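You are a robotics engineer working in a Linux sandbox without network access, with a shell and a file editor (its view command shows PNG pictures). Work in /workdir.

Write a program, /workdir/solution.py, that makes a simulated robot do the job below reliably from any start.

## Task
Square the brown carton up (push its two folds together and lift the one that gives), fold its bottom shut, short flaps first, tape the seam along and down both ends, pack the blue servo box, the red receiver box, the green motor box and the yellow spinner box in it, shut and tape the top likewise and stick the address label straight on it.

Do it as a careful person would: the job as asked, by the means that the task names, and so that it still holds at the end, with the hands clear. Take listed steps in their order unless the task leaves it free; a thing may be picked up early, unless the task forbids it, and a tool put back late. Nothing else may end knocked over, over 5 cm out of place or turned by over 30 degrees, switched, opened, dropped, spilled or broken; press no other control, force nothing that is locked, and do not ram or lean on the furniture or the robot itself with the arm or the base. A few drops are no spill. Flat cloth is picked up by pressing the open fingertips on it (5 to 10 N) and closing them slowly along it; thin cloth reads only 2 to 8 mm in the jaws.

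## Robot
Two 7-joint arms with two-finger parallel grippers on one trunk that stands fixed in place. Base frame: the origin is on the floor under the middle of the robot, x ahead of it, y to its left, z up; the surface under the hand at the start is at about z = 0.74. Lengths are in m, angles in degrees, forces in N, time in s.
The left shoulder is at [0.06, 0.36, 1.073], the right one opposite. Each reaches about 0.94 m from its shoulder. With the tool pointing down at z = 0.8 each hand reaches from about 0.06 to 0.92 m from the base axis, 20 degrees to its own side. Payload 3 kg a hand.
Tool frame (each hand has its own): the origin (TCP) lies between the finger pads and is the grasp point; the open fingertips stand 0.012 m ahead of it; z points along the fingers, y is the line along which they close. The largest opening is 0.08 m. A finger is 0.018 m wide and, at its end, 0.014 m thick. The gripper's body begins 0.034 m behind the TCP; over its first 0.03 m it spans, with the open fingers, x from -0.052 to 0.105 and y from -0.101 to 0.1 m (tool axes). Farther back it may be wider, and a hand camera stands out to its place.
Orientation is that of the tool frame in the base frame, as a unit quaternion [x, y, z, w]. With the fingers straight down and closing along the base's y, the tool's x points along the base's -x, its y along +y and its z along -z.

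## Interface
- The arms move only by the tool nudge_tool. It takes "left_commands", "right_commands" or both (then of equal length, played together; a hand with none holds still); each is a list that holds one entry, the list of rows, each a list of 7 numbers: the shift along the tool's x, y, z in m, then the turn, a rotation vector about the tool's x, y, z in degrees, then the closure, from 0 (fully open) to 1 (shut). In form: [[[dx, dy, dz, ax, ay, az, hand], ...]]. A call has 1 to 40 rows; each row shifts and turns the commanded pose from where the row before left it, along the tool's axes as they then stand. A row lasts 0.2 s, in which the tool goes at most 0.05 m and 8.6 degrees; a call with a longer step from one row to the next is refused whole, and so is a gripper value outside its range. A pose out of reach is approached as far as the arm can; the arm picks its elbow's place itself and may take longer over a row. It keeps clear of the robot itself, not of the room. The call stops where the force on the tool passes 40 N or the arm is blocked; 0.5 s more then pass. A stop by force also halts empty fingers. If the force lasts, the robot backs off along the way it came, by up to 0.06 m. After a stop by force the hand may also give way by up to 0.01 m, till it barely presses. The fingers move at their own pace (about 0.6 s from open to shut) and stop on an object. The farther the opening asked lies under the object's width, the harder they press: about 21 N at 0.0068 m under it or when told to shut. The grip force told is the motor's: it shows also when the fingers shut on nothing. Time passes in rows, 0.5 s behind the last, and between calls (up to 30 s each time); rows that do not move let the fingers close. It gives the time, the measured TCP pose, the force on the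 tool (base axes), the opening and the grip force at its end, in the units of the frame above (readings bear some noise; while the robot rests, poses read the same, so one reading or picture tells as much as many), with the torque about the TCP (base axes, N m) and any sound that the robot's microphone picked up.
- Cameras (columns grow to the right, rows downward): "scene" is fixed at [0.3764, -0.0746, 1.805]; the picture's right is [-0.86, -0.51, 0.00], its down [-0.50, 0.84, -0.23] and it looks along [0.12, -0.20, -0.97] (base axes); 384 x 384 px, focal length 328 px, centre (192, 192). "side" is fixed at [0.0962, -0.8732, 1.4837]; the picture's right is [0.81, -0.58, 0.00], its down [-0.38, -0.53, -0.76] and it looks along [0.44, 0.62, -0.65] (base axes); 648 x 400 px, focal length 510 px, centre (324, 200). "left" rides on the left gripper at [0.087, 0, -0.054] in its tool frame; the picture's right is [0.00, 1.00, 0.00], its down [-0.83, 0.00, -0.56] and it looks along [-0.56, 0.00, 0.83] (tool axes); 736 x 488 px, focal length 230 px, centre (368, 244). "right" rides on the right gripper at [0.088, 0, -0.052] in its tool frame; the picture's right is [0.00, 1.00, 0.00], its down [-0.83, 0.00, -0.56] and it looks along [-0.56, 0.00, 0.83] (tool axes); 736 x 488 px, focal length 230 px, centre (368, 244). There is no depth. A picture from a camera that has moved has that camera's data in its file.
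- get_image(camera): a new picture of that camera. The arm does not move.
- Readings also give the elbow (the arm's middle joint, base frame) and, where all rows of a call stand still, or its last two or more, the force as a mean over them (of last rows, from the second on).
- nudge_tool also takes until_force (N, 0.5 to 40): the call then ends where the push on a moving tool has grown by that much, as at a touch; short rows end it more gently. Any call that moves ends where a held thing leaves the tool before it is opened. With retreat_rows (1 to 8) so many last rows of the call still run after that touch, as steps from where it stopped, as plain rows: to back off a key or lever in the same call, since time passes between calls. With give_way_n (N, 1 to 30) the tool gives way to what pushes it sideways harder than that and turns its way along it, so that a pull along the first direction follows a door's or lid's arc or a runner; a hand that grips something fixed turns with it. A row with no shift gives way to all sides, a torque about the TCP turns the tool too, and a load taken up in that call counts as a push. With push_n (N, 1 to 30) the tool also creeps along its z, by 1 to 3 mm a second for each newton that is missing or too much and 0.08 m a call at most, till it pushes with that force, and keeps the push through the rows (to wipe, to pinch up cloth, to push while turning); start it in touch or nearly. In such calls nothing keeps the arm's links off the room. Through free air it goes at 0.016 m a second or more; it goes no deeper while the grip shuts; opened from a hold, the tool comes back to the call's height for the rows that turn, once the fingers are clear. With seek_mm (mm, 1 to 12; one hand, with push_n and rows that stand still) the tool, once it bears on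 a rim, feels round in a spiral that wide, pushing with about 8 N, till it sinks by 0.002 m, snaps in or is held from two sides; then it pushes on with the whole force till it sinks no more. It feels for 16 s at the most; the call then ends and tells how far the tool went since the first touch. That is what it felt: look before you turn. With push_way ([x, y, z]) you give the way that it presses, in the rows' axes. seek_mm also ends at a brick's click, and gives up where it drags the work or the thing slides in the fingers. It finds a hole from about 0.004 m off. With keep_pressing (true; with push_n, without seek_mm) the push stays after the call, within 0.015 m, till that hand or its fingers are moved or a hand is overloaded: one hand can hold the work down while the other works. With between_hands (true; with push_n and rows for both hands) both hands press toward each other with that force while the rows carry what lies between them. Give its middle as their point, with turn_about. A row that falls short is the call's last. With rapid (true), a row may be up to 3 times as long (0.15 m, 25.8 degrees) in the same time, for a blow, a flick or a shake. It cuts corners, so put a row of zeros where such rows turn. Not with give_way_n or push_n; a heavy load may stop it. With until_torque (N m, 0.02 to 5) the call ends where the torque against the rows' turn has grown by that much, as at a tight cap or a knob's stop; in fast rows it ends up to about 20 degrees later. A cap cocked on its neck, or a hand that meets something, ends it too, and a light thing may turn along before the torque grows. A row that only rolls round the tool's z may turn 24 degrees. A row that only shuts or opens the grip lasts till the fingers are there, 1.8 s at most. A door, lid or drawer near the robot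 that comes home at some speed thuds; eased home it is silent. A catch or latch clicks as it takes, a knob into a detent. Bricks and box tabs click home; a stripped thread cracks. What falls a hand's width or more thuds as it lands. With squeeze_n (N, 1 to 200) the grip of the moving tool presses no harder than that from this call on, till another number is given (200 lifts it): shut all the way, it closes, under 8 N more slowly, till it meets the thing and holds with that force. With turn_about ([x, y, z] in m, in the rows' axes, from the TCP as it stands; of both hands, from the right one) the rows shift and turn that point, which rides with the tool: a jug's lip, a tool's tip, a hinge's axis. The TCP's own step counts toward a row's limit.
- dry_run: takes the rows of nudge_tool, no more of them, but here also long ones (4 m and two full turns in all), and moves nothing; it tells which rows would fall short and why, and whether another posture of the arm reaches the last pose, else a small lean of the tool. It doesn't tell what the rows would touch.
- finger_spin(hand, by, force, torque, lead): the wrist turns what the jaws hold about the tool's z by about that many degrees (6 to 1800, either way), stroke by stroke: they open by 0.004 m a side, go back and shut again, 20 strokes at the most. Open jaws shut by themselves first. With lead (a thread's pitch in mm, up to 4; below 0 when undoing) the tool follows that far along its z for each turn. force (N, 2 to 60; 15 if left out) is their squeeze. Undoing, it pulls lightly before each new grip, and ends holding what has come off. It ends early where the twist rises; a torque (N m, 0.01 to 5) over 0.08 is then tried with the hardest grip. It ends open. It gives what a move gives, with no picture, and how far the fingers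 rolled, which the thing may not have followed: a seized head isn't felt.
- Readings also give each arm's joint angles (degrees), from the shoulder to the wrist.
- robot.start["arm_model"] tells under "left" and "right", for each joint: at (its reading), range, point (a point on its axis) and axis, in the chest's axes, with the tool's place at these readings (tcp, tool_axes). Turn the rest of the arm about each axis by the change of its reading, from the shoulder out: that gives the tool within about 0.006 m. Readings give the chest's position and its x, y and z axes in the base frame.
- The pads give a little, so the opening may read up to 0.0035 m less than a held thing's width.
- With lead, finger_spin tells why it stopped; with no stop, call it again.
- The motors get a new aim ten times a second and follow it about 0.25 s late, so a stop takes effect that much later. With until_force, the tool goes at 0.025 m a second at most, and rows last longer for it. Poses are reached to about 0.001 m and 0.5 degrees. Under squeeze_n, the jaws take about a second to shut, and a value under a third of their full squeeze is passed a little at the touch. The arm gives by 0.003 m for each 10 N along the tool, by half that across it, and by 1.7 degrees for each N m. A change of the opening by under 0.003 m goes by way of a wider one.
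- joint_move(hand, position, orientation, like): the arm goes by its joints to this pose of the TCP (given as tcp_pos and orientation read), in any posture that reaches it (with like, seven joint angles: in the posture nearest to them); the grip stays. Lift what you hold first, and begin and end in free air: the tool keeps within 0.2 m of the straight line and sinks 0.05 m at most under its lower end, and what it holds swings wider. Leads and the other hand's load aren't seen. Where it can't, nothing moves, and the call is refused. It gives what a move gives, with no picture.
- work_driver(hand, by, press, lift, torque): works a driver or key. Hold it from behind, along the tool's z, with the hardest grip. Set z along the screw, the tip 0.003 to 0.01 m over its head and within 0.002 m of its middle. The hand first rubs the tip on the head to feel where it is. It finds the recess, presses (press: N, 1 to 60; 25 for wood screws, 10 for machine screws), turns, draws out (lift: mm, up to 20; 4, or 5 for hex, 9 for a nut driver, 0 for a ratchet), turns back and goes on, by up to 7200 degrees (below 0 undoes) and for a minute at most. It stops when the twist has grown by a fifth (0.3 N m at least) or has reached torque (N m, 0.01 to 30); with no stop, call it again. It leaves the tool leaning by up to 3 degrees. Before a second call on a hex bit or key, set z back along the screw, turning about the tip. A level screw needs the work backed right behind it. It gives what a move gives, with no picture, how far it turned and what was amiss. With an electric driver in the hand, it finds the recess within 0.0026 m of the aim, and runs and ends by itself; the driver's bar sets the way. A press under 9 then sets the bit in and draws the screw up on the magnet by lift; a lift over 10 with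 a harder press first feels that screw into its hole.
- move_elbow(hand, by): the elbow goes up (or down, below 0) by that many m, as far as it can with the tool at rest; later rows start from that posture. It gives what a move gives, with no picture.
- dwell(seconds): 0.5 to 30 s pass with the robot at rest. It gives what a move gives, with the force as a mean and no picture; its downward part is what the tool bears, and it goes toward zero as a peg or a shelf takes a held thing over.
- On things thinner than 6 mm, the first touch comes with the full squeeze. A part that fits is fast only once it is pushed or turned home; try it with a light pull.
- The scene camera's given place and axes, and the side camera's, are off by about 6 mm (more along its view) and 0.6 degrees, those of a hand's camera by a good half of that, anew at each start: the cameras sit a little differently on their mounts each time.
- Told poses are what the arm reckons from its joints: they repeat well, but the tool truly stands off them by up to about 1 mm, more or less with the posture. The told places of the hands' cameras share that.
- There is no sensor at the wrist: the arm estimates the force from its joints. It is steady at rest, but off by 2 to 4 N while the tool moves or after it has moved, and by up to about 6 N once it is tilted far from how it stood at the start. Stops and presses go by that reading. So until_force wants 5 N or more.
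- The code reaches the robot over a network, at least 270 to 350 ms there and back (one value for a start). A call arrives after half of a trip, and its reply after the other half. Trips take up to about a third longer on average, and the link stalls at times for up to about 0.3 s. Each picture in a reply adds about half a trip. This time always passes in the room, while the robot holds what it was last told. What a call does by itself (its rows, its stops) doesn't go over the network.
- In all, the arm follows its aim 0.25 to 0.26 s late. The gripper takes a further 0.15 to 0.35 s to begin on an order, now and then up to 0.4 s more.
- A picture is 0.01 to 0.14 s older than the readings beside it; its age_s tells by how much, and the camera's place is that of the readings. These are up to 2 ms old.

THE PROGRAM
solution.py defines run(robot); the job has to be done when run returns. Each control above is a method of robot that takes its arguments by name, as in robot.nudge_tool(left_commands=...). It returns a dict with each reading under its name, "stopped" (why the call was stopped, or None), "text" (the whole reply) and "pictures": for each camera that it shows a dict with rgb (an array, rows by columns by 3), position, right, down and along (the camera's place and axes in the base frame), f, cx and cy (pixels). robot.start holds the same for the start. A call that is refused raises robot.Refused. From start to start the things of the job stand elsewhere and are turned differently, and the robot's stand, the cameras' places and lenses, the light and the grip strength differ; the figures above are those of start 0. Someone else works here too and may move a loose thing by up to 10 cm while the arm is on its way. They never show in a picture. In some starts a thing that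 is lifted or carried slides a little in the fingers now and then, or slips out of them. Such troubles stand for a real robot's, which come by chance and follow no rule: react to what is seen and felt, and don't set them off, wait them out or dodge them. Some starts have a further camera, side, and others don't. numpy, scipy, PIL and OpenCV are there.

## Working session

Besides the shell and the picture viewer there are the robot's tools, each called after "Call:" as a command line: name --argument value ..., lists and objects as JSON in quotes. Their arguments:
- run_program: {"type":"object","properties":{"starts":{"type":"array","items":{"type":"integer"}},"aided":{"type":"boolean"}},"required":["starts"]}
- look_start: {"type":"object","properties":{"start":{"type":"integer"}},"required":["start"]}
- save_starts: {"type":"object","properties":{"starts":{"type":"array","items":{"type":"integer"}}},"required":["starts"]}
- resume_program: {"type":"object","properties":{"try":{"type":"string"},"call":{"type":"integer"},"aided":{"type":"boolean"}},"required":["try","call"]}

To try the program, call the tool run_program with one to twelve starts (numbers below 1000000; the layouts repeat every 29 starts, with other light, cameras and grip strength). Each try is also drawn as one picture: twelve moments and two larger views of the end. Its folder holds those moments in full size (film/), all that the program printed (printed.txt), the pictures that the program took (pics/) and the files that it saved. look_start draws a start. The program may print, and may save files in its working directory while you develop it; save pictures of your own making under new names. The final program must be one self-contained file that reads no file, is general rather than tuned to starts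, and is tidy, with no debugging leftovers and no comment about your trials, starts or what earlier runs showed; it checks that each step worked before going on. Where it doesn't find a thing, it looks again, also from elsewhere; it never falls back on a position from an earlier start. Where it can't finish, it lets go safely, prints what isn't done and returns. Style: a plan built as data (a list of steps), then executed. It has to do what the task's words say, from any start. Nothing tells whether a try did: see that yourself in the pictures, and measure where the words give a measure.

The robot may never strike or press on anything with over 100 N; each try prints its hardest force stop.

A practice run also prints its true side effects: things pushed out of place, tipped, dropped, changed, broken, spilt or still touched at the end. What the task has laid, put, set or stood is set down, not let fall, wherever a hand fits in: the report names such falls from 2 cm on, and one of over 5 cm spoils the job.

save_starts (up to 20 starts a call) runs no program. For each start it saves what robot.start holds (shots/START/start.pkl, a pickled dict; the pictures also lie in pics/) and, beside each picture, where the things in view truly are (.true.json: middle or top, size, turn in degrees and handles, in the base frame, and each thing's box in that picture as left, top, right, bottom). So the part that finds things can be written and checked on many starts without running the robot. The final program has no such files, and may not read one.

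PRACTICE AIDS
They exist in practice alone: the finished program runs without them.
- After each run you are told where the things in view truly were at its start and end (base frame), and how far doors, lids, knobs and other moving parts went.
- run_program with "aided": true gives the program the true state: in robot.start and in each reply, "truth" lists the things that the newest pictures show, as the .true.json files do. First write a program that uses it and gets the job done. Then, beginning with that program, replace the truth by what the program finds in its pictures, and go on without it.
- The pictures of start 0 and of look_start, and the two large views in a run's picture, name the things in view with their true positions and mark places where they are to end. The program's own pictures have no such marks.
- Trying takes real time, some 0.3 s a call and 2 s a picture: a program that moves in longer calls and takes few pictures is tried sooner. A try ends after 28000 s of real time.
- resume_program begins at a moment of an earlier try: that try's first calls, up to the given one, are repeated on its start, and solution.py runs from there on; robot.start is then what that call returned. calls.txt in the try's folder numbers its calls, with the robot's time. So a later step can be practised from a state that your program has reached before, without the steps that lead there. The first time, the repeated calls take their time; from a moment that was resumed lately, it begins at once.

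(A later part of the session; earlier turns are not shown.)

```bash
cd /workdir; cat src/p6_job.py | head -430
```

```text
# ---------------------------------------------------------------- the job

# Where the hands wait, and the arms' joint angles there.
PARK = {"left": (vec(0.35, 0.35, 1.1), DOWN), "right": (vec(0.45, -0.62, 1.1), DOWN)}
POSTURE = {"left": (0, -50, 0, 157, 0, 74, 0), "right": (-33, -15, 0, 130, 0, 65, -33)}
# For taping the right shoulder is turned, to keep clear of the gun's handle. For labelling the elbow is up, clear of the left arm.
GUN_POSTURE = (0, -18, -31, 130, -10, 65, -26)
LABEL_POSTURE = (-8, 25, 16, 100, 0, 105, 100)

# Opening the flat carton: the raised wall's angle and how far each hand pushes its fold in. The fold gives only if it is
# pushed at its crease, so each new attempt pushes at another height.
OPENING = [(2, 0.012), (8, 0.012), (14, 0.008), (20, 0.005), (26, 0.003), (31, 0.002), (36, 0.002)]
CREASE_HEIGHTS = (0, -0.0017, 0.0017)

# The tape gun's way, in stretches. Each has the roller's stations as (x beyond the carton's end, z over its top, pitch),
# a pace, and perhaps the push (x, z) with which the carton should bear the roller at its end.
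DOWN_FAR_END = [([(0.03, 0.045, 102), (0.021, 0, 108), (0.019, -0.05, 112)], 0.015, None)]
OVER_FAR_END = [
    ([(0.004, 0.012, 112), (0.003, 0.019, 108), (-0.006, 0.019, 97), (-0.008, 0.012, 95)], 0.003, (0, 2)),
    ([(-0.014, 0.008, 93)], 0.003, (0, 8)),
    ([(-0.034, 0.008, 89)], 0.005, (0, 8)),
    ([(-0.068, 0.008, 85)], 0.006, (0, 8)),
]
DOWN_NEAR_END = [
    ([(-0.105, 0.008, 83)], 0.008, (0, 8)),
    ([(-0.062, 0.008, 80)], 0.008, (0, 8)),
    ([(-0.025, 0.008, 72), (0.002, 0.008, 62)], 0.008, None),
    ([(0.016, 0.008, 55), (0.015, -0.003, 20), (0.007, -0.005, 20)], 0.004, (-6, 0)),
    ([(0.007, -0.017, 20)], 0.004, (-6, 0)),
    ([(0.007, -0.044, 20)], 0.006, None),
    ([(0.018, -0.05, 25), (0.02, -0.05, 55), (0.064, -0.05, 55)], 0.005, None),
    ([(0.074, 0.05, 62)], 0.02, None),
]
GUN_STIFFNESS = 2000
# Up the far end the roller dabs the tape on, since the grip yields under a steady push in that direction.
DAB_HEIGHTS, DAB_DEPTHS = (-0.044, -0.031, -0.018, -0.005), (0.002, -0.002, -0.006)

# Where the left camera looks at the carton from, as (x, y, height over it); the right one stands opposite.
SIDE_VIEWS = (-0.08, 0.2, 0.17), (0.05, 0.22, 0.26)


class Roller:
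    """Leads the held tape gun over the carton. Its slide along the handle is felt, its slide across is seen."""

    def __init__(self, arms, eyes, carton):
        self.arms, self.eyes, self.carton = arms, eyes, carton
        self.handle = (block(*GUN_HANDLE) - GUN_GRASP - Z * GRASP_OFFSET) @ DOWN
        self.slide, self.first, self.rest = np.zeros(3), np.zeros(3), None
        self.see_slide()
        self.first, self.slide = self.slide, np.zeros(3)

    def see_slide(self):
        """Tells whether the handle is seen to lie much as it was taken."""
        turns = self.slide[2] + vec(0, 5, -5, 10, -10, 15, -15)
        slide, support = self.eyes.slide_of(*self.eyes.look("right"), "red", self.handle, Z, turns)
        if support > 0.55:
            self.slide[1:] = (slide - self.first)[1:]
        return support > 0.55 and abs(self.slide[2]) < 8

    def pose(self, x, z, pitch):
        """The hand's pose at a station. Where the elbow can't bend enough, the gun is swung a little about its roller."""
        poses = [allow_for(self.slide, *placed(beside(self.carton.site, x, 0, yaw), [taping(0, self.carton.top() + z, pitch)]))
                 for yaw in range(9)]
        return next((pose for pose in poses if stretch("right", *pose) > SHORTEST - 0.01), poses[-1])

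    def dab(self):
        """Stick the tape on up the far end. The first dab goes deeper till the tape is heard to unroll."""
        for x in DAB_DEPTHS:
            first, *others = [[(0.009, z - 0.001, 112)] + [(x, z, 112)] * 4 for z in DAB_HEIGHTS]
            self.run([(first + others[0][:1], 0.003, None)], 1)
            if self.arms.heard("rip"):
                break
        self.run([(sum(others, [])[1:], 0.003, None)], 1)

    def run(self, stretches, end):
        """While the handle lies nearly level, it doesn't stand out in the pictures, and isn't looked at."""
        arms = self.arms
        for stations, pace, push in stretches:
            require(arms.width("right") > 0.01, "the tape gun slipped out")
            if stations[0][2] > 30:
                self.see_slide()
            try:
                arms.go("right", *(self.pose(end * (LENGTH + x), z, pitch) for x, z, pitch in stations), pace=pace, degrees=3.5)
            except OutOfReach:
                arms.shift("right", Y * -0.06)  # The arm is cramped at the trunk, and gets free sideways.
                raise
            self.rest = arms.force("right") if self.rest is None else self.rest
            if push:
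                wanted = vec(push[0], 0, push[1])
                missing = (wanted - arms.force("right") + self.rest) @ unit(wanted)
                self.slide[0] = np.clip(self.slide[0] + missing / GUN_STIFFNESS, -0.02, 0.012)


class Job:
    def __init__(self, robot):
        self.arms = Arms(robot)
        self.eyes = Eyes(robot, self.arms)
        self.stages, self.sites, self.packed = stages(), {}, {}
        self.bench = self.carton = self.doubted = self.sought = self.gun_home = None
        self.laden, self.put_down = (), None
        self.crease_heights = itertools.cycle(CREASE_HEIGHTS)

    # ---- getting about, and looking

    def ceiling(self):
        """The height at which a hand passes over everything."""
        return max(TABLE + 0.115, np.vstack(self.carton.pieces())[:, 2].max() + 0.03) if self.carton else TABLE + 0.16

    def reach(self, site, left=None, right=None, opening=0.0):
        """Take the empty hands over everything to poses of a site's frame. A hand without a pose gets out of the way."""
        poses = {hand: pose for hand, pose in zip(HANDS, (left, right)) if pose and hand not in self.laden}
        self.arms.opening.update({hand: width for hand, width in zip(HANDS, np.broadcast_to(opening, 2)) if hand in poses})
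        self.arms.travel(self.ceiling() + 0.1 * bool(self.laden), **{**PARK, **dict(zip(poses, placed(site, poses.values())))})
        self.arms.settle()

    def park(self, *hands, posture=None):
        """Take empty hands to where they wait, and undo what their arms have wound up."""
        for hand in hands:
            with contextlib.suppress(OutOfReach):
                self.arms.travel(self.ceiling() + 0.06, **{hand: PARK[hand]}, tries=1)
            self.arms.take_posture(hand, PARK[hand], posture or POSTURE[hand])

    def look_from(self, **views):
        self.reach((0, 0, 0), **{hand: within_reach(hand, pose) for hand, pose in views.items()}, opening=0.08)
        return self.eyes.look(*(hand for hand in views if hand not in self.laden))

    def look_over(self, site, height, aside=0.13):
        """Two pictures of a place, by the nearer hand."""
        hand = "left" if site[1] > -0.22 else "right"
        views = placed((*site[:2], 0), [facing(-aside, y, height, TABLE) for y in (-0.05, 0.05)])
        return [picture for pose in views for picture in self.look_from(**{hand: pose})]

    def hidden(self, pictures, *things):
        for picture, thing in itertools.product(pictures, things):
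            picture.hide(thing.pieces())
        return pictures

    def locate(self, name, pictures, finder, *hiding, enough=0.5, otherwise=None):
        """Find a thing in the pictures, and look closer if they leave a doubt."""
        thing, support = finder(self.hidden(pictures, *hiding))
        if support < enough:
            closer = self.hidden(self.look_over(thing.site, max(self.ceiling() + 0.1, 1.0)), *hiding)
            thing, support = likeliest([(thing, min(support, 0.4)), finder(closer), finder(pictures + closer)])
        require(support > 0.35 or otherwise, f"the {name} isn't found")
        return thing if support > 0.35 else otherwise

    def take_stock(self):
        """Find everything that is still on the table."""
        pictures = self.eyes.survey(self.ceiling())
        bench = self.bench = self.bench or Bench(*table_edges(pictures), leaflet_foot(pictures))
        self.carton = self.carton or self.locate("carton", pictures, lambda seen: find_flat(seen, bench))
        tall = [self.carton] * (self.carton.middle is not None)
        bench.feeder = bench.feeder or self.locate("label", pictures, lambda seen: find_feeder(seen, bench), *tall)
        bench.gun = self.locate("tape gun", pictures, lambda seen: find_gun(seen, bench), *tall, otherwise=self.gun_home)
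        for name in BOXES:
            if name not in self.packed:
                self.locate_box(name, self.hidden(pictures, bench.gun))

    def locate_box(self, name, pictures):
        """A box stands on the table, unless it has fallen into the carton or onto something."""
        bench, (x, y, _) = self.bench, self.carton.site
        box, support = find_box(pictures, name, bench.area(), [TABLE])
        if support < 0.5 and self.carton.middle == ON_BOTTOM:
            bases = [FLOOR] + [other.base + other.size[2] for other in self.packed.values()]
            inside, more = find_box(self.look_over(self.carton.site, 1.04, 0.04), name, (x - 0.1, x + 0.1, y - 0.07, y + 0.07), bases)
            if more > max(support, 0.25):
                self.packed[name] = inside
                bench.boxes.pop(name, None)
                return
        strayed = name == self.sought or (name in bench.boxes and math.dist(box.site[:2], bench.boxes[name].site[:2]) > 0.012)
        if support < 0.5 or strayed:
            box = self.locate(f"{name} box", pictures, lambda seen: find_stray_box(seen, name, bench), bench.gun, enough=1.1)
        bench.boxes[name] = box

    def see_carton(self):
        """Look at the carton from two sides and take its site and angles from the pictures, which are given back."""
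        corners, pictures = np.vstack(self.carton.pieces()), []
        middle, top = (corners.min(axis=0) + corners.max(axis=0)) / 2, corners[:, 2].max()
        for x, y, above in SIDE_VIEWS:
            height, target = max(top, TABLE + 0.1) + above, max(top - 0.04, TABLE)
            pair = placed((*middle[:2], 0), [facing(x, y, height, target), facing(-x, -y, height, target)])
            pictures += self.look_from(**dict(zip(HANDS, pair)))
            carton, support = self.carton.seek(pictures)
            if support > 0.52 and len(pictures) > 1:
                break
        require(support > 0.4, "the carton isn't found")
        self.carton = carton
        return pictures

    def confirm_carton(self, *hands):
        """A last look from close by; gives the carton's site. A doubt that a full look has cleared isn't raised again."""
        carton, doubted = self.carton, self.doubted
        found, support = carton.fitted(self.eyes.look(*hands), carton.values(), 4, reaches=(20, 12, 8, 5, 4, 3))
        if support > 0.4 and gap(found.site, carton.site) < 0.019:
            return found.site
        self.doubted = carton.site
        require(doubted is not None and gap(doubted, carton.site) < 0.005, "the carton seems to have moved")
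        return carton.site

    # ---- the boxes

    def home_in(self, name, hand, kind, shape, site, pose_at, distances):
        """Bring a hand nearer to a thing in stages, with a look at each. Gives the thing's site."""
        for distance in distances:
            seen, support = fit(self.eyes.look(hand), kind, standing(lambda: shape), site, (0.006, 0.006, 5))
            require(support > 0.2 and gap(seen, site) < 0.016, f"the {name} isn't where it was")
            site = seen
            self.arms.go(hand, backed(pose_at(site), distance), **({"pace": 0.03} if distance else {"until_force": 10}))
        require(agree(self.arms.pose(hand), pose_at(site), 0.005, 6), f"the hand met something at the {name}")
        return site

    def pick(self, name, grasp):
        """Take a box up. Gives its corners in the tool's frame. A grasp that fails is remembered as a miss."""
        arms, box, hand = self.arms, self.bench.boxes[name], grasp.hand
        self.sought = name
        if strain(hand, *box.pose(grasp, grasp.askew)) > -0.02:  # At full stretch the wrist needs all its range.
            self.park(hand)
        self.bench.misses.append((hand, box.pose(grasp, grasp.askew)))
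        self.reach((0, 0, 0), **{hand: backed(box.pose(grasp, grasp.askew), 0.075)}, opening=box.opening(grasp))
        box.site = self.home_in(f"{name} box", hand, name, box_shape(box.size, box.base), box.site,
                                lambda site: Box(site, box.size, box.base).pose(grasp, grasp.askew), (0.03, 0))
        require(-0.0065 < arms.grip(hand, 0) - box.width(grasp) < 0.0035 + 0.0004 * abs(grasp.askew), f"the {name} box isn't gripped")
        self.bench.misses.pop()
        pose = arms.aim[hand]
        self.laden, self.put_down = (hand,), lambda: self.put_back(hand, pose)
        with contextlib.suppress(OutOfReach):
            arms.go(hand, moved(backed(pose, 0.04), Z * 0.005), pace=0.02)
        p, R = box.pose(grasp)
        return (box.corners() - p) @ R

    def bring(self, name, hand, pose):
        """Carry a box over everything to the hand's pose."""
        self.arms.travel(self.ceiling() + self.bench.boxes[name].size[2] - 0.004, **{hand: pose})
        require(self.arms.width(hand) > 0.01, f"the {name} box slipped out")

    def set_down(self, hand, pose):
        """Lower the box from over the pose till it stands, and let it go."""
        arms = self.arms
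        arms.go(hand, moved(pose, Z * 0.025), pace=0.025)
        arms.go(hand, moved(pose, Z * -0.002), until_force=8, pace=0.005)
        width = arms.width(hand)
        arms.grip(hand, min(width + 0.012, 0.08) if width > 0.01 else 0.06)
        self.laden, self.put_down = (), None
        arms.shift(hand, Z * 0.06, pace=0.015)

    def put_back(self, hand, pose):
        if self.arms.width(hand) > 0.01:
            self.arms.travel(self.ceiling() + 0.05, **{hand: moved(pose, Z * 0.04)})
            self.set_down(hand, pose)

    def put_aside(self, name, busy, carton):
        """Move a box out of the busy points, to where it can be taken from beside the carton's solids."""
        bench, box = self.bench, self.bench.boxes[name]
        grasp = bench.best_grasp(box, bench.solids(name) + self.carton.solids())
        there = bench.spot_for(name, grasp, busy, carton)
        pose = standing_on(self.pick(name, grasp), there.pose(grasp)[1], there)
        self.bring(name, grasp.hand, moved(pose, Z * 0.045))
        self.set_down(grasp.hand, pose)
        self.check_box(name, grasp.hand, there)
        bench.boxes[name] = there

    def check_box(self, name, hand, there):
        shape = box_shape(there.size, there.base)
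        site, support = fit(self.eyes.look(hand), name, standing(lambda: shape), there.site, (0.006, 0.006, 5))
        require(support > 0.22 and gap(site, there.site) < 0.035, f"the {name} box doesn't stand where it was put")
        there.site, self.sought = site, None

    def choose_sites(self):
        """Where to work. Gives the points that the work takes up."""
        self.sites = {name: stage.best_site(self.bench) for name, stage in self.stages.items() if name != "label"}
        lying, site = self.stages["lying"], self.carton.site
        if gap(site, self.sites["lying"]) < 0.012 or lying.cost(self.bench, site) < lying.cost(self.bench, self.sites["lying"]) + 0.03:
            self.sites["lying"] = site
        swept = [at(between_site, filled(tube_shape(2))) for between_site in self.bench.slide(site, self.sites["lying"])]
        return thinned(np.vstack([at(site, self.stages[name].points) for name, site in self.sites.items()] + swept))

    def make_room(self):
        """Put aside the boxes that are in the way of the work, or couldn't be got at beside the open carton."""
        if self.carton.angles[0] > 15:
            return
        bench, busy = self.bench, self.choose_sites()
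        carton = Carton(self.sites["top up"], ON_BOTTOM, (-45, -20, -75, -75)).solids()
        waiting = [name for name, box in bench.boxes.items() if clearance(busy, box.solids()) < ELBOW_ROOM
                   or bench.packing_grasp(box, bench.solids(name) + carton).shortfall > 0.004]
        while waiting:
            name = min(waiting, key=lambda n: bench.best_grasp(bench.boxes[n], bench.solids(n)).shortfall)
            waiting.remove(name)
            self.put_aside(name, busy, carton)

    def slot(self, box, grasp, side):
        """The box as it would stand at one side of the carton, on the floor or on a packed one; the hand's orientation."""
        offset = side * max(0.032, box.size[grasp.quarter % 2] / 2 + 0.004)
        site = beside(self.carton.site, 0, offset, -90 * (side + grasp.quarter))
        column = Box(site, (*box.size[:2], 0.2)).solids()
        tops = [other.base + other.size[2] for other in self.packed.values() if clearance(filled([other.corners()]), column) < -0.006]
        there = Box(site, box.size, max([FLOOR] + tops))
        return there, there.pose(grasp._replace(tilt=PACKING_TILTS[0]))[1]

    def pack(self, name):
        if name in self.packed:
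            return
        arms, bench, carton = self.arms, self.bench, self.carton.solids()
        if bench.packing_grasp(bench.boxes[name], bench.solids(name) + carton).shortfall > 0.005:
            self.put_aside(name, at(self.carton.site, self.stages["top up"].points), carton)
        box = bench.boxes[name]
        grasp = bench.packing_grasp(box, bench.solids(name) + carton)
        side, corners = min((1, -1), key=lambda side: self.slot(box, grasp, side)[0].base), self.pick(name, grasp)
        there, R = self.slot(box, grasp, side)
        self.bring(name, "right", (vec(*there.site[:2], 1.0), R))
        self.carton.site = self.confirm_carton("right")
        there, R = self.slot(box, grasp, side)
        pose = standing_on(corners, R, there)
        arms.go("right", moved(pose, Z * (0.92 - pose[0][2])))
        self.set_down("right", pose)
        arms.go("right", moved(pose, Z * (1.0 - pose[0][2])))
        self.check_box(name, "right", there)
        self.packed[name] = there
        del bench.boxes[name]

    # ---- the carton

    def slide_carton(self):
        """Draw the flat carton under two fingertips to the place where it is opened."""
        self.see_carton()
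        arms, start, goal = self.arms, self.carton.site, self.sites["lying"]
        if gap(start, goal) < 0.012 or self.carton.angles[0] > 15:
            return
        self.reach(start, right=on_flat(0.07), opening=0.08)
        self.confirm_carton("right")
        arms.move(right=placed(start, [on_flat(0.015)]))
        arms.move(right=placed(start, [on_flat(-0.004)]), pace=0.004)
        arms.move(right=[placed(site, [on_flat(-0.004)])[0] for site in self.bench.slide(start, goal)], pace=0.012, degrees=3)
        arms.shift("right", Z * 0.03, pace=0.01)
        self.carton.site = goal
        self.see_carton()
        self.make_room()
        require(gap(self.carton.site, self.sites["lying"]) < 0.012, "the flat carton didn't follow the fingers")

    def take_folds(self, pair):
        """Bring the hands from above and from outside to these poses at the lying carton's folds."""
        outside = [moved(pose, Y * out) for pose, out in zip(pair, (0.014, -0.018))]
        self.reach(self.carton.site, *(moved(pose, Z * 0.1) for pose in outside), opening=(0, 0.08))
        self.confirm_carton(*HANDS)
        self.arms.pair(self.carton.site, [[moved(pose, Z * 0.008) for pose in outside]], pace=0.02)
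        self.arms.pair(self.carton.site, [outside, pair], pace=0.003)

    def open_carton(self):
        """Push the folds together and lift the right one, so far that the carton stays half open."""
        if self.carton.angles[0] > 15:
            return
        arms, site, up = self.arms, self.carton.site, next(self.crease_heights)

        def folds(stations):
            return [(backstop(angle, inward), in_fold(angle, inward, up)) for angle, inward in stations]

        start = max(2, self.carton.angles[0] - 1)
        way = [(start, 0.002)] + [(max(angle, start), inward) for angle, inward in OPENING]
        self.take_folds(*folds(way[:1]))
        arms.pair(site, folds(way[1:3]), pace=0.0025)
        arms.pair(site, folds(way[3:]), pace=0.006)
        gave = (arms.force("left") - arms.force("right"))[1] / 2 < 13
        if gave:
            arms.pair(site, folds((angle, 0.002) for angle in ramp(40, 76, 4)), pace=0.006, degrees=3)
            arms.wait(3)
        back = [(angle, 0.002) for angle in (ramp(72, 24, 4) if gave else ramp(30, 2, 4))]
        arms.pair(site, folds(back + [(back[-1][0], -0.012)]), pace=0.012)
        self.see_carton()
        require(self.carton.angles[0] > 15, "the fold didn't give")

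    def square_up(self):
        """Lead the half-open carton's top over to the left, so far that it springs back square.

        The left hand stops its base till the right one presses on its top."""
        arms, site, first = self.arms, self.carton.site, min(self.carton.angles[0] - 1, 70)
        rising = [(backstop(a, 0.002, 0.0007), astride(a, np.interp(a, (60, 77), (0.008, 0.003)))) for a in ramp(first, 77, 4)]
        upright = beside(site, 0, -0.01)
        self.take_folds(rising[0])
        arms.pair(site, rising[1:], pace=0.008, degrees=3)
        arms.move(right=placed(upright, [astride(90, up) for up in (0.003, -0.001, -0.006)]), pace=0.008)
        arms.shift("left", at((0, 0, site[2]), (0, 0.04, 0.05)), at((0, 0, site[2]), (0, 0.14, 0.2)), pace=0.02)
        arms.move(right=placed(upright, [astride(a, np.interp(a, (100, 120), (-0.006, -0.003))) for a in ramp(90, 135, 2)]))
        arms.wait(3)
        back = [astride(a, np.interp(a, (80, 132), (0.008, 0))) for a in ramp(132, 80, 3)]
        arms.move(right=placed(upright, back + [moved(back[-1], Z * 0.06)]))
        self.carton = Carton(upright, None, [88])
        self.see_carton()
        require(abs(self.carton.angles[0] - 90) < 6, "the carton isn't square")

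    def stand_up(self):
        """Take the carton between both hands and tip it onto its top flaps."""
        if self.carton.middle is not None:
            return
        arms, (x, y, _) = self.arms, self.sites["bottom up"]
        site, goal = beside(self.carton.site, 0, -0.108 * cos(self.carton.angles[0])), vec(x, y, 0)
        z, half = TABLE + 0.108, LENGTH - 0.0017
        self.reach(site, *clamp(z + 0.12, LENGTH + 0.03, 35, 0))
        self.confirm_carton(*HANDS)
        arms.pair(site, [clamp(z, LENGTH + 0.03, 35, 0), clamp(z, LENGTH + 0.007, 35, 0)], pace=0.025)
        arms.pair(site, [clamp(z, half, 35, 0)], pace=0.004)
        arms.pair(site, [clamp(z + 0.03, half, 35, 0), clamp(z + 0.1, half, 10, 0)], pace=0.01, degrees=3)
        self.carry([(between_site, clamp(z + 0.1, half, 10, roll, roll / 6000))
                    for between_site, roll in zip(np.linspace(site, goal, 19), np.linspace(0, 90, 19))])
        arms.pair(goal, [clamp(ON_FLAPS + 0.02, half, 15, 90, 0.015)], pace=0.012)
        arms.pair(goal, [clamp(ON_FLAPS, out, 15, 90, 0.015) for out in (half, LENGTH + 0.007, LENGTH + 0.04)], pace=0.004)
        self.carton = Carton((x, y, 90), ON_FLAPS, (0, 0, 0, 0))
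        self.see_carton()

    def carry(self, stations, **options):
        """Move both hands, with the carton between them, through (site, pair of poses in its frame)."""
        self.laden, self.put_down = HANDS, lambda: self.lower(*HANDS)
        self.arms.move(*zip(*(placed(site, pair) for site, pair in stations)), **options)
        self.laden, self.put_down = (), None

    def lower(self, *hands):
        self.arms.move(**{hand: [moved(self.arms.aim[hand], Z * -0.18)] for hand in hands}, until_force=6)

    def fold_bottom_short_flaps(self):
        arms, site = self.arms, self.carton.site
        self.reach(site, *on_short_flaps(-25, 0.08), opening=0.08)
        self.confirm_carton(*HANDS)
        arms.pair(site, [on_short_flaps(a) for a in [*ramp(-25, 90, 10), *ramp(95, 155, 5)]])
        arms.wait(4)
        arms.pair(site, [on_short_flaps(a) for a in ramp(150, 60, 5)] + [on_short_flaps(60, 0.1)])
        self.carton.angles[:2] = 85
        self.see_carton()
        require(min(self.carton.angles[:2]) > 60, "the short flaps didn't stay down")

    def turn_lengthwise(self):
```

```bash
cd /workdir; cat src/p6_job.py | tail -n +431; cat src/p7_run.py
```

```text
        """Pinch a long flap and turn the carton, so that its seam will point away from the robot."""
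        arms, site, goal = self.arms, self.carton.site, self.sites["bottom up"]
        if abs(site[2] - goal[2]) < 12:
            return
        self.reach(site, right=pinching(0.07), opening=0.04)
        self.confirm_carton("right")
        arms.move(right=placed(site, [pinching(0)]), pace=0.02)
        require(arms.grip("right", 0) > 0.0008, "the long flap isn't gripped")
        way = [placed(between_site, [pinching(0.004)])[0] for between_site in np.linspace(site, goal, 19)]
        arms.move(right=way + placed(goal, [pinching(0)]), pace=0.015)
        arms.grip("right", 0.032)
        arms.shift("right", Z * 0.06)
        self.carton.site = goal
        self.see_carton()
        require(abs(self.carton.site[2] - goal[2]) < 12, "the carton didn't turn")

    def shut_long_flaps(self, x=0.0):
        """Press one long flap down with each hand, so far beyond the carton's middle. Gives the site of that place."""
        site, middle, first = beside(self.carton.site, x, 0), self.carton.middle, min(*self.carton.angles[2:], 45) - 18
        outside = [moved(pose, Y * 0.012 * side) for pose, side in zip(on_long_flaps(middle, first), (1, -1))]
        self.reach(site, *(moved(pose, Z * 0.08) for pose in outside))
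        self.confirm_carton(*HANDS)
        self.arms.pair(site, [outside] + [on_long_flaps(middle, a) for a in ramp(first, 95, 5)], pace=0.03)
        return site

    def fold_long_flaps(self):
        site, middle = self.shut_long_flaps(), self.carton.middle
        self.arms.wait(6)
        way = [on_long_flaps(middle, a) for a in ramp(90, 30, 5)]
        self.arms.pair(site, way + [[moved(pose, Z * 0.06) for pose in way[-1]]])
        self.carton.angles[2:] = 45
        self.see_carton()
        require(min(self.carton.angles[2:]) > 25, "the long flaps didn't stay down")

    def shift_carton(self, stage, extra=lambda sites: 0):
        """If the carton stands badly for the next work, take it between both hands to a better site."""
        arms, stage, site = self.arms, self.stages[stage], self.carton.site
        goal = stage.best_site(self.bench, extra)
        if stage.cost(self.bench, site) + extra(site[None]) < stage.cost(self.bench, goal) + extra(goal[None]) + 0.035:
            return
        z, half = self.carton.middle + 0.015, WIDTH - 0.0012
        self.reach(site, *clamp(z + 0.15, WIDTH + 0.05, 40, 90))
        self.confirm_carton(*HANDS)
        arms.pair(site, [clamp(z + 0.02, WIDTH + 0.03, 28, 90), clamp(z, WIDTH + 0.008, 28, 90)], pace=0.025)
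        arms.pair(site, [clamp(z, half, 28, 90), clamp(z + 0.004, half, 28, 90)], pace=0.003)
        self.carry([(between_site, clamp(z + 0.004, half, 28, 90)) for between_site in np.linspace(site, goal, 6)], pace=0.008, degrees=2)
        arms.pair(goal, [clamp(z, half, 28, 90), clamp(z, WIDTH + 0.008, 28, 90)], pace=0.003)
        arms.pair(goal, [clamp(z + 0.02, WIDTH + 0.04, 28, 90), clamp(z + 0.15, WIDTH + 0.05, 45, 90)], pace=0.025)
        self.carton.site = goal
        self.see_carton()

    def turn_over(self):
        if self.carton.middle == ON_BOTTOM:
            return
        arms, site, goal = self.arms, self.carton.site, self.sites["top up"]
        z, end, half = ON_FLAPS - 0.015, ON_BOTTOM + 0.0155, WIDTH - 0.0012
        self.park("left")
        self.reach(site, *clamp(z + 0.2, WIDTH + 0.08, 70, 0))
        arms.pair(site, [clamp(z + 0.2, WIDTH + 0.08, 40, -45), clamp(z + 0.15, WIDTH + 0.04, 35, -90)])
        self.confirm_carton(*HANDS)
        arms.pair(site, [clamp(z, WIDTH + 0.022, 35, -90), clamp(z, WIDTH + 0.007, 35, -90)], pace=0.025)
        arms.pair(site, [clamp(z, half, 35, -90)], pace=0.004)
        arms.pair(site, [clamp(z + 0.03, half, 35, -90), clamp(z + 0.11, half, 10, -90)], pace=0.01, degrees=3)
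        self.carry([(between_site, clamp(z + 0.11, half, 10, roll))
                    for between_site, roll in zip(np.linspace(site, goal, 29), np.linspace(-90, 90, 29))])
        arms.pair(goal, [clamp(end + 0.08, half, 28, 90), clamp(end + 0.01, half, 28, 90)], pace=0.01, degrees=3)
        arms.pair(goal, [clamp(end, half, 28, 90), clamp(end, WIDTH + 0.007, 28, 90)], pace=0.004)
        arms.pair(goal, [clamp(end + 0.02, WIDTH + 0.04, 28, 90), clamp(end + 0.2, WIDTH + 0.06, 50, 90)], pace=0.02)
        self.carton = Carton(goal, ON_BOTTOM, (0, 0, 0, 0))
        self.see_carton()

    def spread_long_flaps(self):
        """Bend the long flaps outward, to make way for the hand."""
        arms, site = self.arms, self.carton.site
        first = max(self.carton.angles[2:]) + 8
        self.reach(site, *(moved(pose, Z * 0.06) for pose in in_long_flaps(first, 0.004)))
        self.confirm_carton(*HANDS)
        arms.pair(site, [in_long_flaps(first, 0.004)] + [in_long_flaps(a) for a in ramp(first, -125, 5)], pace=0.02)
        arms.wait(2)
        arms.pair(site, [in_long_flaps(a) for a in ramp(-115, -55, 10)] + [[moved(pose, Z * 0.08) for pose in in_long_flaps(-55)]])
        self.carton.angles[2:] = -60
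        self.see_carton()
        require(max(self.carton.angles[2:]) < -40, "the long flaps didn't stay spread")

    def bend_short_flaps(self, folding, ends, hold):
        """Top up: the left hand holds the carton down while the right one bends each short flap to its angle."""
        arms, site = self.arms, self.carton.site
        self.reach(site, left=on_rim(0.09), opening=0 if folding else 0.08)
        self.confirm_carton("left")
        arms.move(left=placed(site, [on_rim(0.008)]), pace=0.02)
        arms.move(left=placed(site, [on_rim(-0.007)]), pace=0.004)
        arms.opening["right"] = 0
        for inward, angle, end in zip((X, -X), self.carton.angles, ends):
            first = angle - 10 if folding else angle + 6
            start = on_short_flap(inward, first, folding, 0.005)
            arms.travel(self.ceiling(), right=placed(site, [moved(start, Z * 0.04)])[0])
            arms.move(right=placed(site, [start] + [on_short_flap(inward, a, folding) for a in ramp(first, end, 5)]), pace=0.02)
            arms.wait(hold)
            back = [on_short_flap(inward, a, folding) for a in ramp(end, 85 if folding else -15, 7)]
            arms.move(right=placed(site, back + [moved(back[-1], Z * 0.06)]))
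        arms.move(left=placed(site, [on_rim(0.04)]), pace=0.02)

    def spread_short_flaps(self):
        self.bend_short_flaps(False, (-75, -25), 0.5)
        self.carton.angles[:2] = -35, -10
        self.see_carton()
        require(max(self.carton.angles[:2]) < 3, "the short flaps didn't stay spread")

    def fold_top_short_flaps(self):
        self.see_carton()
        self.bend_short_flaps(True, (155, 155), 4)
        self.carton.angles[:2] = 88
        self.see_carton()
        require(min(self.carton.angles[:2]) > 60, "the short flaps didn't stay down")

    # ---- tape and label

    def grip_gun(self, *hold):
        """Close the right hand on the gun's handle. A grasp that fails is remembered as a miss."""
        arms, gun = self.arms, self.bench.gun
        self.park("right", posture=GUN_POSTURE)
        self.bench.misses.append(("right", gun.grasp(*hold)))
        arms.opening["right"] = GUN_OPENING
        arms.travel(self.ceiling(), right=backed(gun.grasp(*hold), 0.16))
        self.bench.gun = Gun(self.home_in("tape gun", "right", "gun", gun_shape(*gun.lie), gun.site,
                                          lambda site: Gun(site, gun.lie).grasp(*hold), (0.06, 0)), gun.lie)
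        width = 0.027 if None in hold else 0.031 if gun.quarter % 2 else 0.021
        require(abs(arms.grip("right", 0) - width) < 0.006, "the tape gun isn't gripped")
        self.bench.misses.pop()
        return self.bench.gun

    def take_gun(self, backward=0):
        """Its place is kept in mind till it lies there again."""
        gun = self.grip_gun(backward)
        self.gun_home = self.gun_home or gun
        self.laden, self.put_down = ("right",), lambda: self.lay_gun(gun, backward)

    def leave_gun(self, there):
        self.arms.grip("right", GUN_OPENING)
        self.bench.gun, self.laden, self.put_down = there, (), None
        self.arms.go("right", backed(self.arms.aim["right"], 0.15), pace=0.015)

    def drag_gun(self, hold):
        """Draw a gun that is hemmed in out into the open."""
        self.grip_gun(*hold)
        way = self.bench.gun_drag(hold, self.carton.solids())
        require(not self.arms.go("right", *(gun.grasp(*hold) for gun in way), degrees=3, until_force=15), "the tape gun is caught")
        self.leave_gun(way[-1])

    def carry_gun(self, goal, load):
        arms = self.arms
        arms.go("right", *self.bench.gun_way(arms.aim["right"], goal, load, self.carton.solids()), pace=0.03, degrees=6)
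        require(arms.width("right") > 0.01, "the tape gun slipped out")

    def lay_gun(self, there, backward=0):
        arms, pose = self.arms, there.grasp(backward)
        if arms.width("right") < 0.01:
            return
        self.carry_gun(moved(pose, Z * 0.03), there.load(backward))
        arms.go("right", pose, pace=0.005, until_force=10)
        require(arms.width("right") > 0.01, "the tape gun slipped out")
        self.gun_home = None if there is self.gun_home else self.gun_home
        self.leave_gun(there)

    def regrip_gun(self, backward):
        """Hang the gun in the left hand, which turns it, and take it again the proper way."""
        arms, gun = self.arms, self.bench.gun
        twist = 90 + 90 * gun.quarter
        self.carry_gun(moved(hanging_gun(backward), Z * gun.out), gun.load(backward))
        arms.opening["left"] = 0.05
        arms.travel(HANDOVER[2] + 0.144, left=on_hanging_gun(90, 0.045))
        require(not arms.go("left", on_hanging_gun(90), until_force=8), "the left hand met the tape gun")
        require(arms.grip("left", 0) > 0.014, "the left hand missed the tape gun")
        self.laden, self.put_down = ("left",), lambda: self.lower("left")
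        arms.grip("right", 0.07)
        arms.shift("right", Y * -0.085, pace=0.02)
        arms.move([on_hanging_gun(angle) for angle in np.linspace(90, twist, 13)],
                  [hanging_gun(angle, 0.085) for angle in np.linspace(backward, 0, 13)])
        require(not arms.go("right", hanging_gun(0), until_force=8), "the right hand met the tape gun")
        require(arms.grip("right", 0) > 0.014, "the tape gun slipped out")
        self.laden, self.put_down = ("right",), lambda: self.lay_gun(self.gun_home)
        arms.grip("left", 0.05)
        arms.shift("left", Z * 0.045, vec(0, 0.2, 0.045))

    def fetch_gun(self):
        """If the gun has slipped out of the hand, bring it back to its place."""
        bench, gun, carton = self.bench, self.bench.gun, self.carton.solids()
        if not self.gun_home or (not gun.quarter and gap(gun.middle(), self.gun_home.middle()) < 0.025):
            return
        self.park("left")
        for _ in range(3):
            least, hold = bench.gun_hold(bench.gun, carton, gun.holds())
            if bench.gun_hold(bench.gun, carton)[0] > least + 0.003:
                self.drag_gun(hold)
        _, (backward,) = bench.gun_hold(bench.gun, carton)
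        self.take_gun(backward)
        if backward or gun.quarter:
            self.regrip_gun(backward)
        self.lay_gun(self.gun_home)

    def hold_shut(self):
        """Shut the long flaps and leave the left hand on them. Gives the carton's site, which that may have changed."""
        arms, site, top = self.arms, self.carton.site, self.carton.top()
        self.shut_long_flaps(0.065)
        arms.shift("left", Z * 0.009)
        arms.opening["left"] = 0.024
        arms.move(left=placed(site, [over_seam(top, 0.007)]), pace=0.012)
        arms.move(left=placed(site, [over_seam(top, -0.005)]), pace=0.004)
        arms.shift("right", Z * 0.03)
        if self.carton.middle == ON_FLAPS:  # The left fingers have drawn the left wall along.
            site = self.carton.site = beside(site, WIDTH * sin(self.carton.skew - PLAY), 0)
            self.carton.skew = PLAY
        self.carton.angles[:], arms.opening["right"] = 90, 0.08
        arms.travel(self.ceiling(), right=within_reach("right", placed(site, [facing(0.05, -0.22, top + 0.2, top - 0.04)])[0]))
        seen = self.confirm_carton("right")
        self.carton.site = seen if gap(seen, site) > 0.004 else site
        return self.carton.site

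    def raise_gun(self, tries=3):
        """Bring the gun over the carton's far end. If it turns in the fingers on the way, take it anew."""
        self.take_gun()
        roller = Roller(self.arms, self.eyes, self.carton)
        self.carry_gun(roller.pose(LENGTH + 0.03, 0.045, 102), self.gun_home.load())
        if roller.see_slide() or tries == 1:
            return roller
        self.lay_gun(self.gun_home)
        return self.raise_gun(tries - 1)

    def tape(self, stage):
        """The left hand holds the flaps shut; the gun runs up the far end, along the seam and down the near end."""
        arms, top = self.arms, self.carton.top()
        if min(self.carton.angles[2:]) > 70 and self.is_taped():
            return
        self.fetch_gun()
        self.shift_carton(stage)
        site = self.hold_shut()
        roller = self.raise_gun()
        roller.run(DOWN_FAR_END, 1)
        roller.dab()
        roller.run(OVER_FAR_END, 1)
        arms.move(left=placed(site, [over_seam(top, 0.045), moved(over_seam(top, 0.065), Y * 0.08)]), pace=0.02)
        arms.opening["left"] = 0
        arms.move(left=placed(site, [beside_seam(top, 0.05, 0.03), beside_seam(top, 0.01)]), pace=0.02)
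        arms.move(left=placed(site, [beside_seam(top, -0.005)]), pace=0.005)
        roller.run(DOWN_NEAR_END, -1)
        arms.move(left=placed(site, [beside_seam(top, 0.03, 0.02), beside_seam(top, 0.15, 0.15)]), pace=0.02)
        self.lay_gun(self.gun_home)
        self.see_carton()
        require(self.is_taped(), "the tape doesn't cover the seam and both ends")

    def is_taped(self):
        views = zip(HANDS, placed(self.carton.site, at_ends(self.carton.top())))
        seam, *ends = tape_cover([self.look_from(**{hand: pose})[0] for hand, pose in views], self.carton)
        return seam > 0.9 and min(ends) > 0.75

    def take_label(self):
        arms, feeder = self.arms, self.bench.feeder
        hand = np.vstack([hand_points(pose, 0.03) for pose in placed(feeder.site, [at_label(ahead, 0.008) for ahead in (0, -0.025)])])
        self.shift_carton("label", lambda sites: np.array([
            12 * lack(0.008, clearance(hand, Carton(site, ON_BOTTOM, (90,) * 4).solids()[:1])) for site in sites]))
        self.park(*HANDS)
        self.reach(feeder.site, right=at_label(-0.03, 0.09), opening=0.032)
        site, support = find_label(self.eyes.look("right"), feeder.site)
        self.bench.feeder = feeder if support > 0.55 else None
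        require(self.bench.feeder, "the label isn't where it was")
        arms.move(right=placed(site, [at_label(-0.025, 0.006)]), pace=0.02)
        arms.move(right=placed(site, [at_label(0, 0.006), at_label(0, 0.002)]), pace=0.005)
        arms.grip("right", 0)
        arms.move(right=placed(site, [at_label(-0.003, 0.02)]), pace=0.004)
        arms.move(right=placed(site, [at_label(-0.01, 0.1)]), pace=0.008)
        require(find_label(self.eyes.look("right"), site)[1] < 0.6, "the label didn't come off its feeder")
        self.laden = ("right",)

    def stick_label(self):
        """Lay the label down from its free end on; the left fingers hold it while the right ones let go."""
        if not self.laden:
            return
        arms, site = self.arms, self.carton.site
        above = placed(site, [moved(laying(51), Z * 0.1)])[0]
        self.park("left")
        arms.travel(TABLE + 0.28, right=above, pace=0.025, degrees=6)
        arms.take_posture("right", above, LABEL_POSTURE)
        self.confirm_carton("right")
        arms.move(right=placed(site, [moved(laying(51), Z * 0.04)]), pace=0.015)
        arms.travel(self.ceiling(), left=placed(site, [at_held_label()])[0])
        slide, support = self.eyes.slide_of(*self.eyes.look("left", hiding=False), "paper", HELD_LABEL, X)
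        require(support > 0.2, "the label isn't in the fingers")
        slide *= np.abs(slide / (0.004, 0.004, 2)).max() > 1

        def lay(poses, **options):
            arms.go("right", *(allow_for(slide, pose) for pose in placed(site, poses)), **options)

        lay([moved(laying(51), Z * 0.04)])
        lay([laying(a) for a in ramp(51, 13, 6)], pace=0.005)
        self.laden, arms.opening["left"] = (), 0
        arms.travel(self.ceiling(), left=placed(site, [moved(on_label(0.015, 0.05), Y * 0.1)])[0])
        arms.move(left=placed(site, [on_label(0.015, 0.03)]), pace=0.02)
        arms.move(left=placed(site, [on_label(0.015, -0.003)]), pace=0.005)
        arms.grip("right", 0.012)
        lay([moved(laying(13, 50), vec(0.028, 0, 0.008))], pace=0.002, degrees=3)
        lay([moved(laying(13, 50), vec(0.035, 0, 0.06))], pace=0.008)
        arms.move(left=placed(site, [on_label(0.015, 0.025)]), pace=0.006)
        self.park("right")

    def press_label(self):
        """Press the label on, from its near end to its far one, and see that it lies flat and straight."""
        site = self.carton.site
        self.reach(site, left=on_label(0.05, 0.03))
        self.arms.move(left=placed(site, [on_label(along, up) for along in (0.05, 0.08, 0.1) for up in (0.025, -0.003, 0.025)]), pace=0.006)
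        pictures = self.see_carton()
        label, support = find_label(pictures, beside(self.carton.site, LABEL_END[0] + LABEL[0] / 2, LABEL_END[1]), LABEL_END[2], 3)
        require(support > 0.5, "the label doesn't lie flat on the carton")
        require(abs(label[2] - self.carton.site[2]) < 6, "the label is askew")

    # ---- after a setback, and at the end

    def clear_hands(self):
        self.reach((0, 0, 0))

    def draw_off(self, hands):
        arms = self.arms
        for hand in hands:
            if arms.opening[hand] == 0:
                arms.grip(hand, min(arms.width(hand) + 0.012, 0.08))
            with contextlib.suppress(OutOfReach):
                arms.go(hand, moved(backed(arms.aim[hand], 0.025), Z * 0.015), pace=0.01)
        self.park(*hands)

    def let_go(self):
        """Draw the hands off the work, and put down what they hold, unless it is the label."""
        laden = self.laden
        with contextlib.suppress(Trouble):
            self.arms.move(*([self.arms.aim[hand]] * 5 for hand in HANDS))
        self.draw_off([hand for hand in HANDS if hand not in laden])
        if self.put_down:
            self.put_down()
            self.laden, self.put_down = (), None
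            self.draw_off(laden)

    def recover(self):
        """Let go, and look at everything anew."""
        self.let_go()
        if self.carton:
            self.see_carton()
        if self.carton and not self.laden:
            self.take_stock()


# After a setback, the work goes back by so many steps.
Step = namedtuple("Step", "name action arguments back", defaults=((), 0))

PLAN = [
    Step("find the things", Job.take_stock),
    Step("make room", Job.make_room),
    Step("bring the flat carton into reach", Job.slide_carton, back=1),
    Step("push its folds together and lift the one that gives", Job.open_carton, back=2),
    Step("square it up", Job.square_up, back=3),
    Step("stand it bottom up", Job.stand_up),
    Step("fold the bottom's short flaps", Job.fold_bottom_short_flaps),
    Step("turn it lengthwise", Job.turn_lengthwise),
    Step("fold the bottom's long flaps", Job.fold_long_flaps),
    Step("tape the bottom", Job.tape, ["bottom up"]),
    Step("have the tape gun back in its place", Job.fetch_gun),
    Step("turn the carton over", Job.turn_over),
    Step("spread the top's long flaps", Job.spread_long_flaps),
    Step("spread the top's short flaps", Job.spread_short_flaps),
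    Step("pack the blue servo box", Job.pack, ["blue"]),
    Step("pack the red receiver box", Job.pack, ["red"]),
    Step("pack the green motor box", Job.pack, ["green"]),
    Step("pack the yellow spinner box", Job.pack, ["yellow"]),
    Step("fold the top's short flaps", Job.fold_top_short_flaps),
    Step("fold the top's long flaps", Job.fold_long_flaps),
    Step("tape the top", Job.tape, ["top up"]),
    Step("take the label", Job.take_label),
    Step("stick the label on", Job.stick_label),
    Step("press it on", Job.press_label),
    Step("leave the tape gun in its place", Job.fetch_gun),
    Step("clear the hands", Job.clear_hands),
]
ATTEMPTS = 7


def attempt(robot, name, action, *arguments):
    """Tells whether the action went through."""
    try:
        action(*arguments)
        return True
    except (Trouble, robot.Refused, ValueError) as trouble:
        print(f"While trying to {name}: {trouble}")
        return False


def run(robot):
    job, index, settled, setbacks = Job(robot), 0, True, [0] * len(PLAN)
    while index < len(PLAN) and max(setbacks) < ATTEMPTS:
        step = PLAN[index]
        if not settled:
            settled = attempt(robot, "find the things again", job.recover)
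            setbacks[index] += not settled
        elif attempt(robot, step.name, step.action, job, *step.arguments):
            index += 1
        else:
            setbacks[index] += 1
            index, settled = index - step.back, False
    if index < len(PLAN):
        attempt(robot, "let go", job.let_go)
        print("Not done: " + "; ".join(step.name for step in PLAN[index:]))
    else:
        print("The carton is packed, taped and labelled.")
```

```bash
cd /workdir; cat src/p3_poses.py; cd /tmp/w; ./c 097 175 1 8 4 200
```

```text
# ---------------------------------------------------------------- the hands' poses at their work

def fingertip(point, push, R):
    """The pose at which the shut fingertips just touch, at the point, a face that they push."""
    across = np.abs(R.T @ push)
    return point - 0.012 * R[:, 2] - push * (0.008 * across[0] + 0.014 * across[1]), R


def on_flat(up):
    """Flat carton: the open right fingertips on its middle."""
    return vec(0, -0.075, TABLE + 0.02 + up), DOWN


def backstop(angle, inward, up=0.0):
    """Lying carton: the left fingertips just over the table, against the left fold. They lean back as the wall rises."""
    tilt, clear = np.interp(angle, (30, 60), (6, 28)), np.interp(angle, (20, 60), (0.0008, 0.004))
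    R = lean(-Y, tilt, Y)
    return vec(0, 0.105 - inward, TABLE + clear + 0.019 * sin(tilt) + up) + R @ vec(0.0095, 0, -0.012), R


def in_fold(angle, inward, up=0.0):
    """Lying carton: the lower fingertip of the open right hand in the crease of the right fold."""
    R = lean(Y, 20, -X)
    return vec(0, inward - 0.105 - 0.15 * cos(angle), TABLE + 0.0042 + 0.15 * sin(angle) + up) - R @ vec(0, -0.04, 0.012), R


def astride(angle, up):
    """Lying carton: that finger against the right wall, and the other one on the top, or so far over it."""
    depth = 0.08 * sin(20) - up
    return in_fold(angle, depth * min(cos(angle) / sin(angle), 0.36) - 0.004, 0.0038 - depth)


def clamp(z, half, dip, roll, x=0.0):
    """Both hands' fingertips toward each other along y. Roll 0: the cameras toward the robot; 90: up."""
    return [fingertip(vec(x, 0, z) - push * half, push, turn(np.cross(Z, push), dip) @ frame(push, turn(Y, roll) @ -X))
            for push in (-Y, Y)]


def on_flap(middle, inward, angle, radius, R, folding=True, gap=0.0):
    """Upright carton: shut fingers against an upper flap, which stands at 0 and is shut at 90 degrees."""
    half, rise = (LENGTH, SHORT_HINGE) if inward[0] else (WIDTH, HEIGHT)
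    along = Z * cos(angle) + inward * sin(angle)
    face = (Z * sin(angle) - inward * cos(angle)) * (1 if folding else -1)
    hinge = Z * (middle + rise) - inward * half + face * (CARD + gap)
    p, _ = fingertip(hinge + along * radius, -face, R)
    edge = R.T @ (hinge + along * FLAP - p)
    if edge[2] < 0.012:
        flank = unit(R.T @ -face * (1, 1, 0) + 1e-9)
        p = p - R @ flank * max(0.0, 0.008 * abs(flank[0]) + 0.014 * abs(flank[1]) - edge @ flank)
    return p, R


def on_short_flaps(angle, up=0.0):
    """Bottom up, the length across the robot: one finger of each open hand on a short flap."""
    poses = []
    for inward in (-X, X):
        R = lean(inward, 18, Y)
        along, face = Z * cos(angle) + inward * sin(angle), Z * sin(angle) - inward * cos(angle)
        point = Z * (ON_FLAPS + SHORT_HINGE + up) - inward * LENGTH + along * np.interp(angle, (0, 90), (0.06, 0.04))
        sideways = R[:, 1] * np.sign(R[:, 1] @ inward)
        poses.append((point + face * (CARD + 0.007 * abs(sideways @ face)) - 0.012 * R[:, 2] - 0.047 * sideways, R))
    return poses


def pinching(up):
    """Bottom up, the length across the robot: the right fingers astride the near long flap."""
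    return vec(0, WIDTH, ON_FLAPS + TUBE - 0.0175 + up), DOWN


def on_long_flaps(middle, angle, gap=0.0):
    radius, tilt = np.interp(angle, (0, 60), (0.06, 0.045)), np.interp(angle, (-60, -40), (50, 30))
    return [on_flap(middle, inward, angle, radius, lean(inward, tilt, -inward), gap=gap) for inward in (-Y, Y)]


def in_long_flaps(angle, gap=0.0):
    radius, tilt = np.interp(angle, (-125, -60), (0.045, 0.06)), np.interp(angle, (-125, -60), (10, 25))
    return [on_flap(ON_BOTTOM, inward, angle, radius, lean(inward, tilt, -inward), False, gap) for inward in (-Y, Y)]


def on_short_flap(inward, angle, folding=True, gap=0.0):
    """Top up: the right fingers against one short flap. Near the robot the hand leans away from it, to spare the elbow."""
    radius, tilt = np.interp(angle, (0, 90), (0.058, 0.04)), np.interp(angle, (-50, 0), (12, 0)) * (inward[0] > 0)
    return on_flap(ON_BOTTOM, inward, angle, radius, turn(Y, tilt) @ lean(Y, 8, -Y), folding, gap)


def on_rim(up):
    """Top up: the left fingers on the left wall, holding the carton down."""
    return fingertip(vec(0, WIDTH, ON_BOTTOM + HEIGHT + CARD + up), -Z, lean(-Y, 35, Y))


def over_seam(top, up):
    """The open left fingers, one on each long flap, near the robot's end."""
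    return fingertip(vec(-0.058, 0, top + up), -Z, turn(Z, -40) @ turn(Y, -30) @ DOWN)


def beside_seam(top, up, out=0.0):
    return fingertip(vec(0, 0.058 + out, top + up), -Z, lean(-Y, 50, Y))


def taping(x, z, pitch):
    """The right hand with the gun's roller at (x, z) over the seam; the handle rises at the pitch."""
    axes = frame(-Y, vec(cos(pitch), 0, -sin(pitch)))
    return vec(x, 0, z) + axes @ (GUN_GRASP + Z * GRASP_OFFSET), axes @ DOWN


HANDOVER = vec(0.52, -0.07, 1.071)


def hanging_gun(backward, away=0.0):
    """The right hand on the handle of the gun, which hangs nose down; its camera is up at 0 and down at 180."""
    return HANDOVER - Y * (GRASP_OFFSET + away), frame(Y, turn(Y, -backward) @ Z)


def on_hanging_gun(twist, up=0.0):
    """The left hand on the end of that handle."""
    return HANDOVER + Z * (0.105 + up), turn(Z, twist) @ DOWN


def at_ends(top):
    """The left camera on the carton's near end, the right one on its far end."""
    return [facing(x, y, top + 0.11, top - 0.04) for x, y in ((-0.22, 0.03), (0.22, -0.03))]


def at_held_label():
    return facing(-0.16, 0.24, LABEL_END[2] + 0.26, LABEL_END[2])


def standing_on(corners, R, box):
    """The hand's pose at which a held box, with these corners in the tool's frame, stands at a box's place."""
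    turned = corners @ R.T
    return vec(*box.site[:2] - turned[:, :2].mean(axis=0), box.base - turned[:, 2].min()), R


def at_label(ahead=0.0, up=0.0):
    """The right hand with the label's free end between its fingers, one over and one under it."""
    R = frame(X - Z, -Y)
    return vec(0.014 - LABEL[0] / 2 + ahead, 0, LABEL_Z + up) - 0.012 * R[:, 2], R


LABEL_END = vec(-0.056, 0.035, ON_BOTTOM + HEIGHT + CARD)
HELD_LABEL = block((-LABEL[1] / 2, 0, 0), (LABEL[1] / 2, 0, LABEL[0]))[[0, 1, 4, 5]] @ turn(X, -10).T


def laying(angle, pitch=40):
    """The right hand with the label's free end on the carton, the label rising at the angle."""
    return LABEL_END + 0.1136 * vec(cos(angle), 0, sin(angle)), frame(vec(-cos(pitch), 0, -sin(pitch)), Y)


def on_label(along, up):
    return fingertip(LABEL_END + vec(along, 0.015, up), -Z, turn(Z, -70) @ turn(Y, -45) @ DOWN)

[35] nudge see_carton:1515 t85 |L 475,-258,963 F0,0,0 w80.0 |R 566,-490,964 F2,2,0 w79.5
   SEE 521,-300 y0.3 a3 sk0 q0.82 err -0.2,-0.6 y0.3 true 2
   peak 22 
==== 3 push its folds together and lift the one that gives after call 37 cpu 27
[38] nudge take_folds:1675 t99 |L 521,-172,853 F0,-1,1 w0.0 |R 522,-537,874 F0,-1,-0 w79.5
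   FIT card 522,-301 -0.2 q0.64 d 1,-1 -0.5
[41] nudge take_folds:1677 t102 |L 520,-173,762 F-1,0,1 w0.0 |R 522,-538,783 F1,0,-0 w79.5
[42] nudge take_folds:1678 t104 |L 520,-176,755 F1,-0,1 w0.0 |R 522,-533,774 F1,-1,2 w79.5 STOP stopped in row 7 (left hand): the force on the tool passed its limit at 40 N
   TROUBLE Trouble('stopped in row 7 (left hand): the force on the tool passed its limit at 40 N (the readings are from after the stop); the commanded pose is no
   peak 2 
==== 99 find the things again after call 42 cpu 27
[43] nudge let_go:2094 t106 |L 520,-176,754 F1,-1,1 w0.0 |R 522,-533,774 F1,0,1 w79.5
[44] nudge draw_off:2085 t107 |L 520,-176,754 F1,-1,1 w11.9
```

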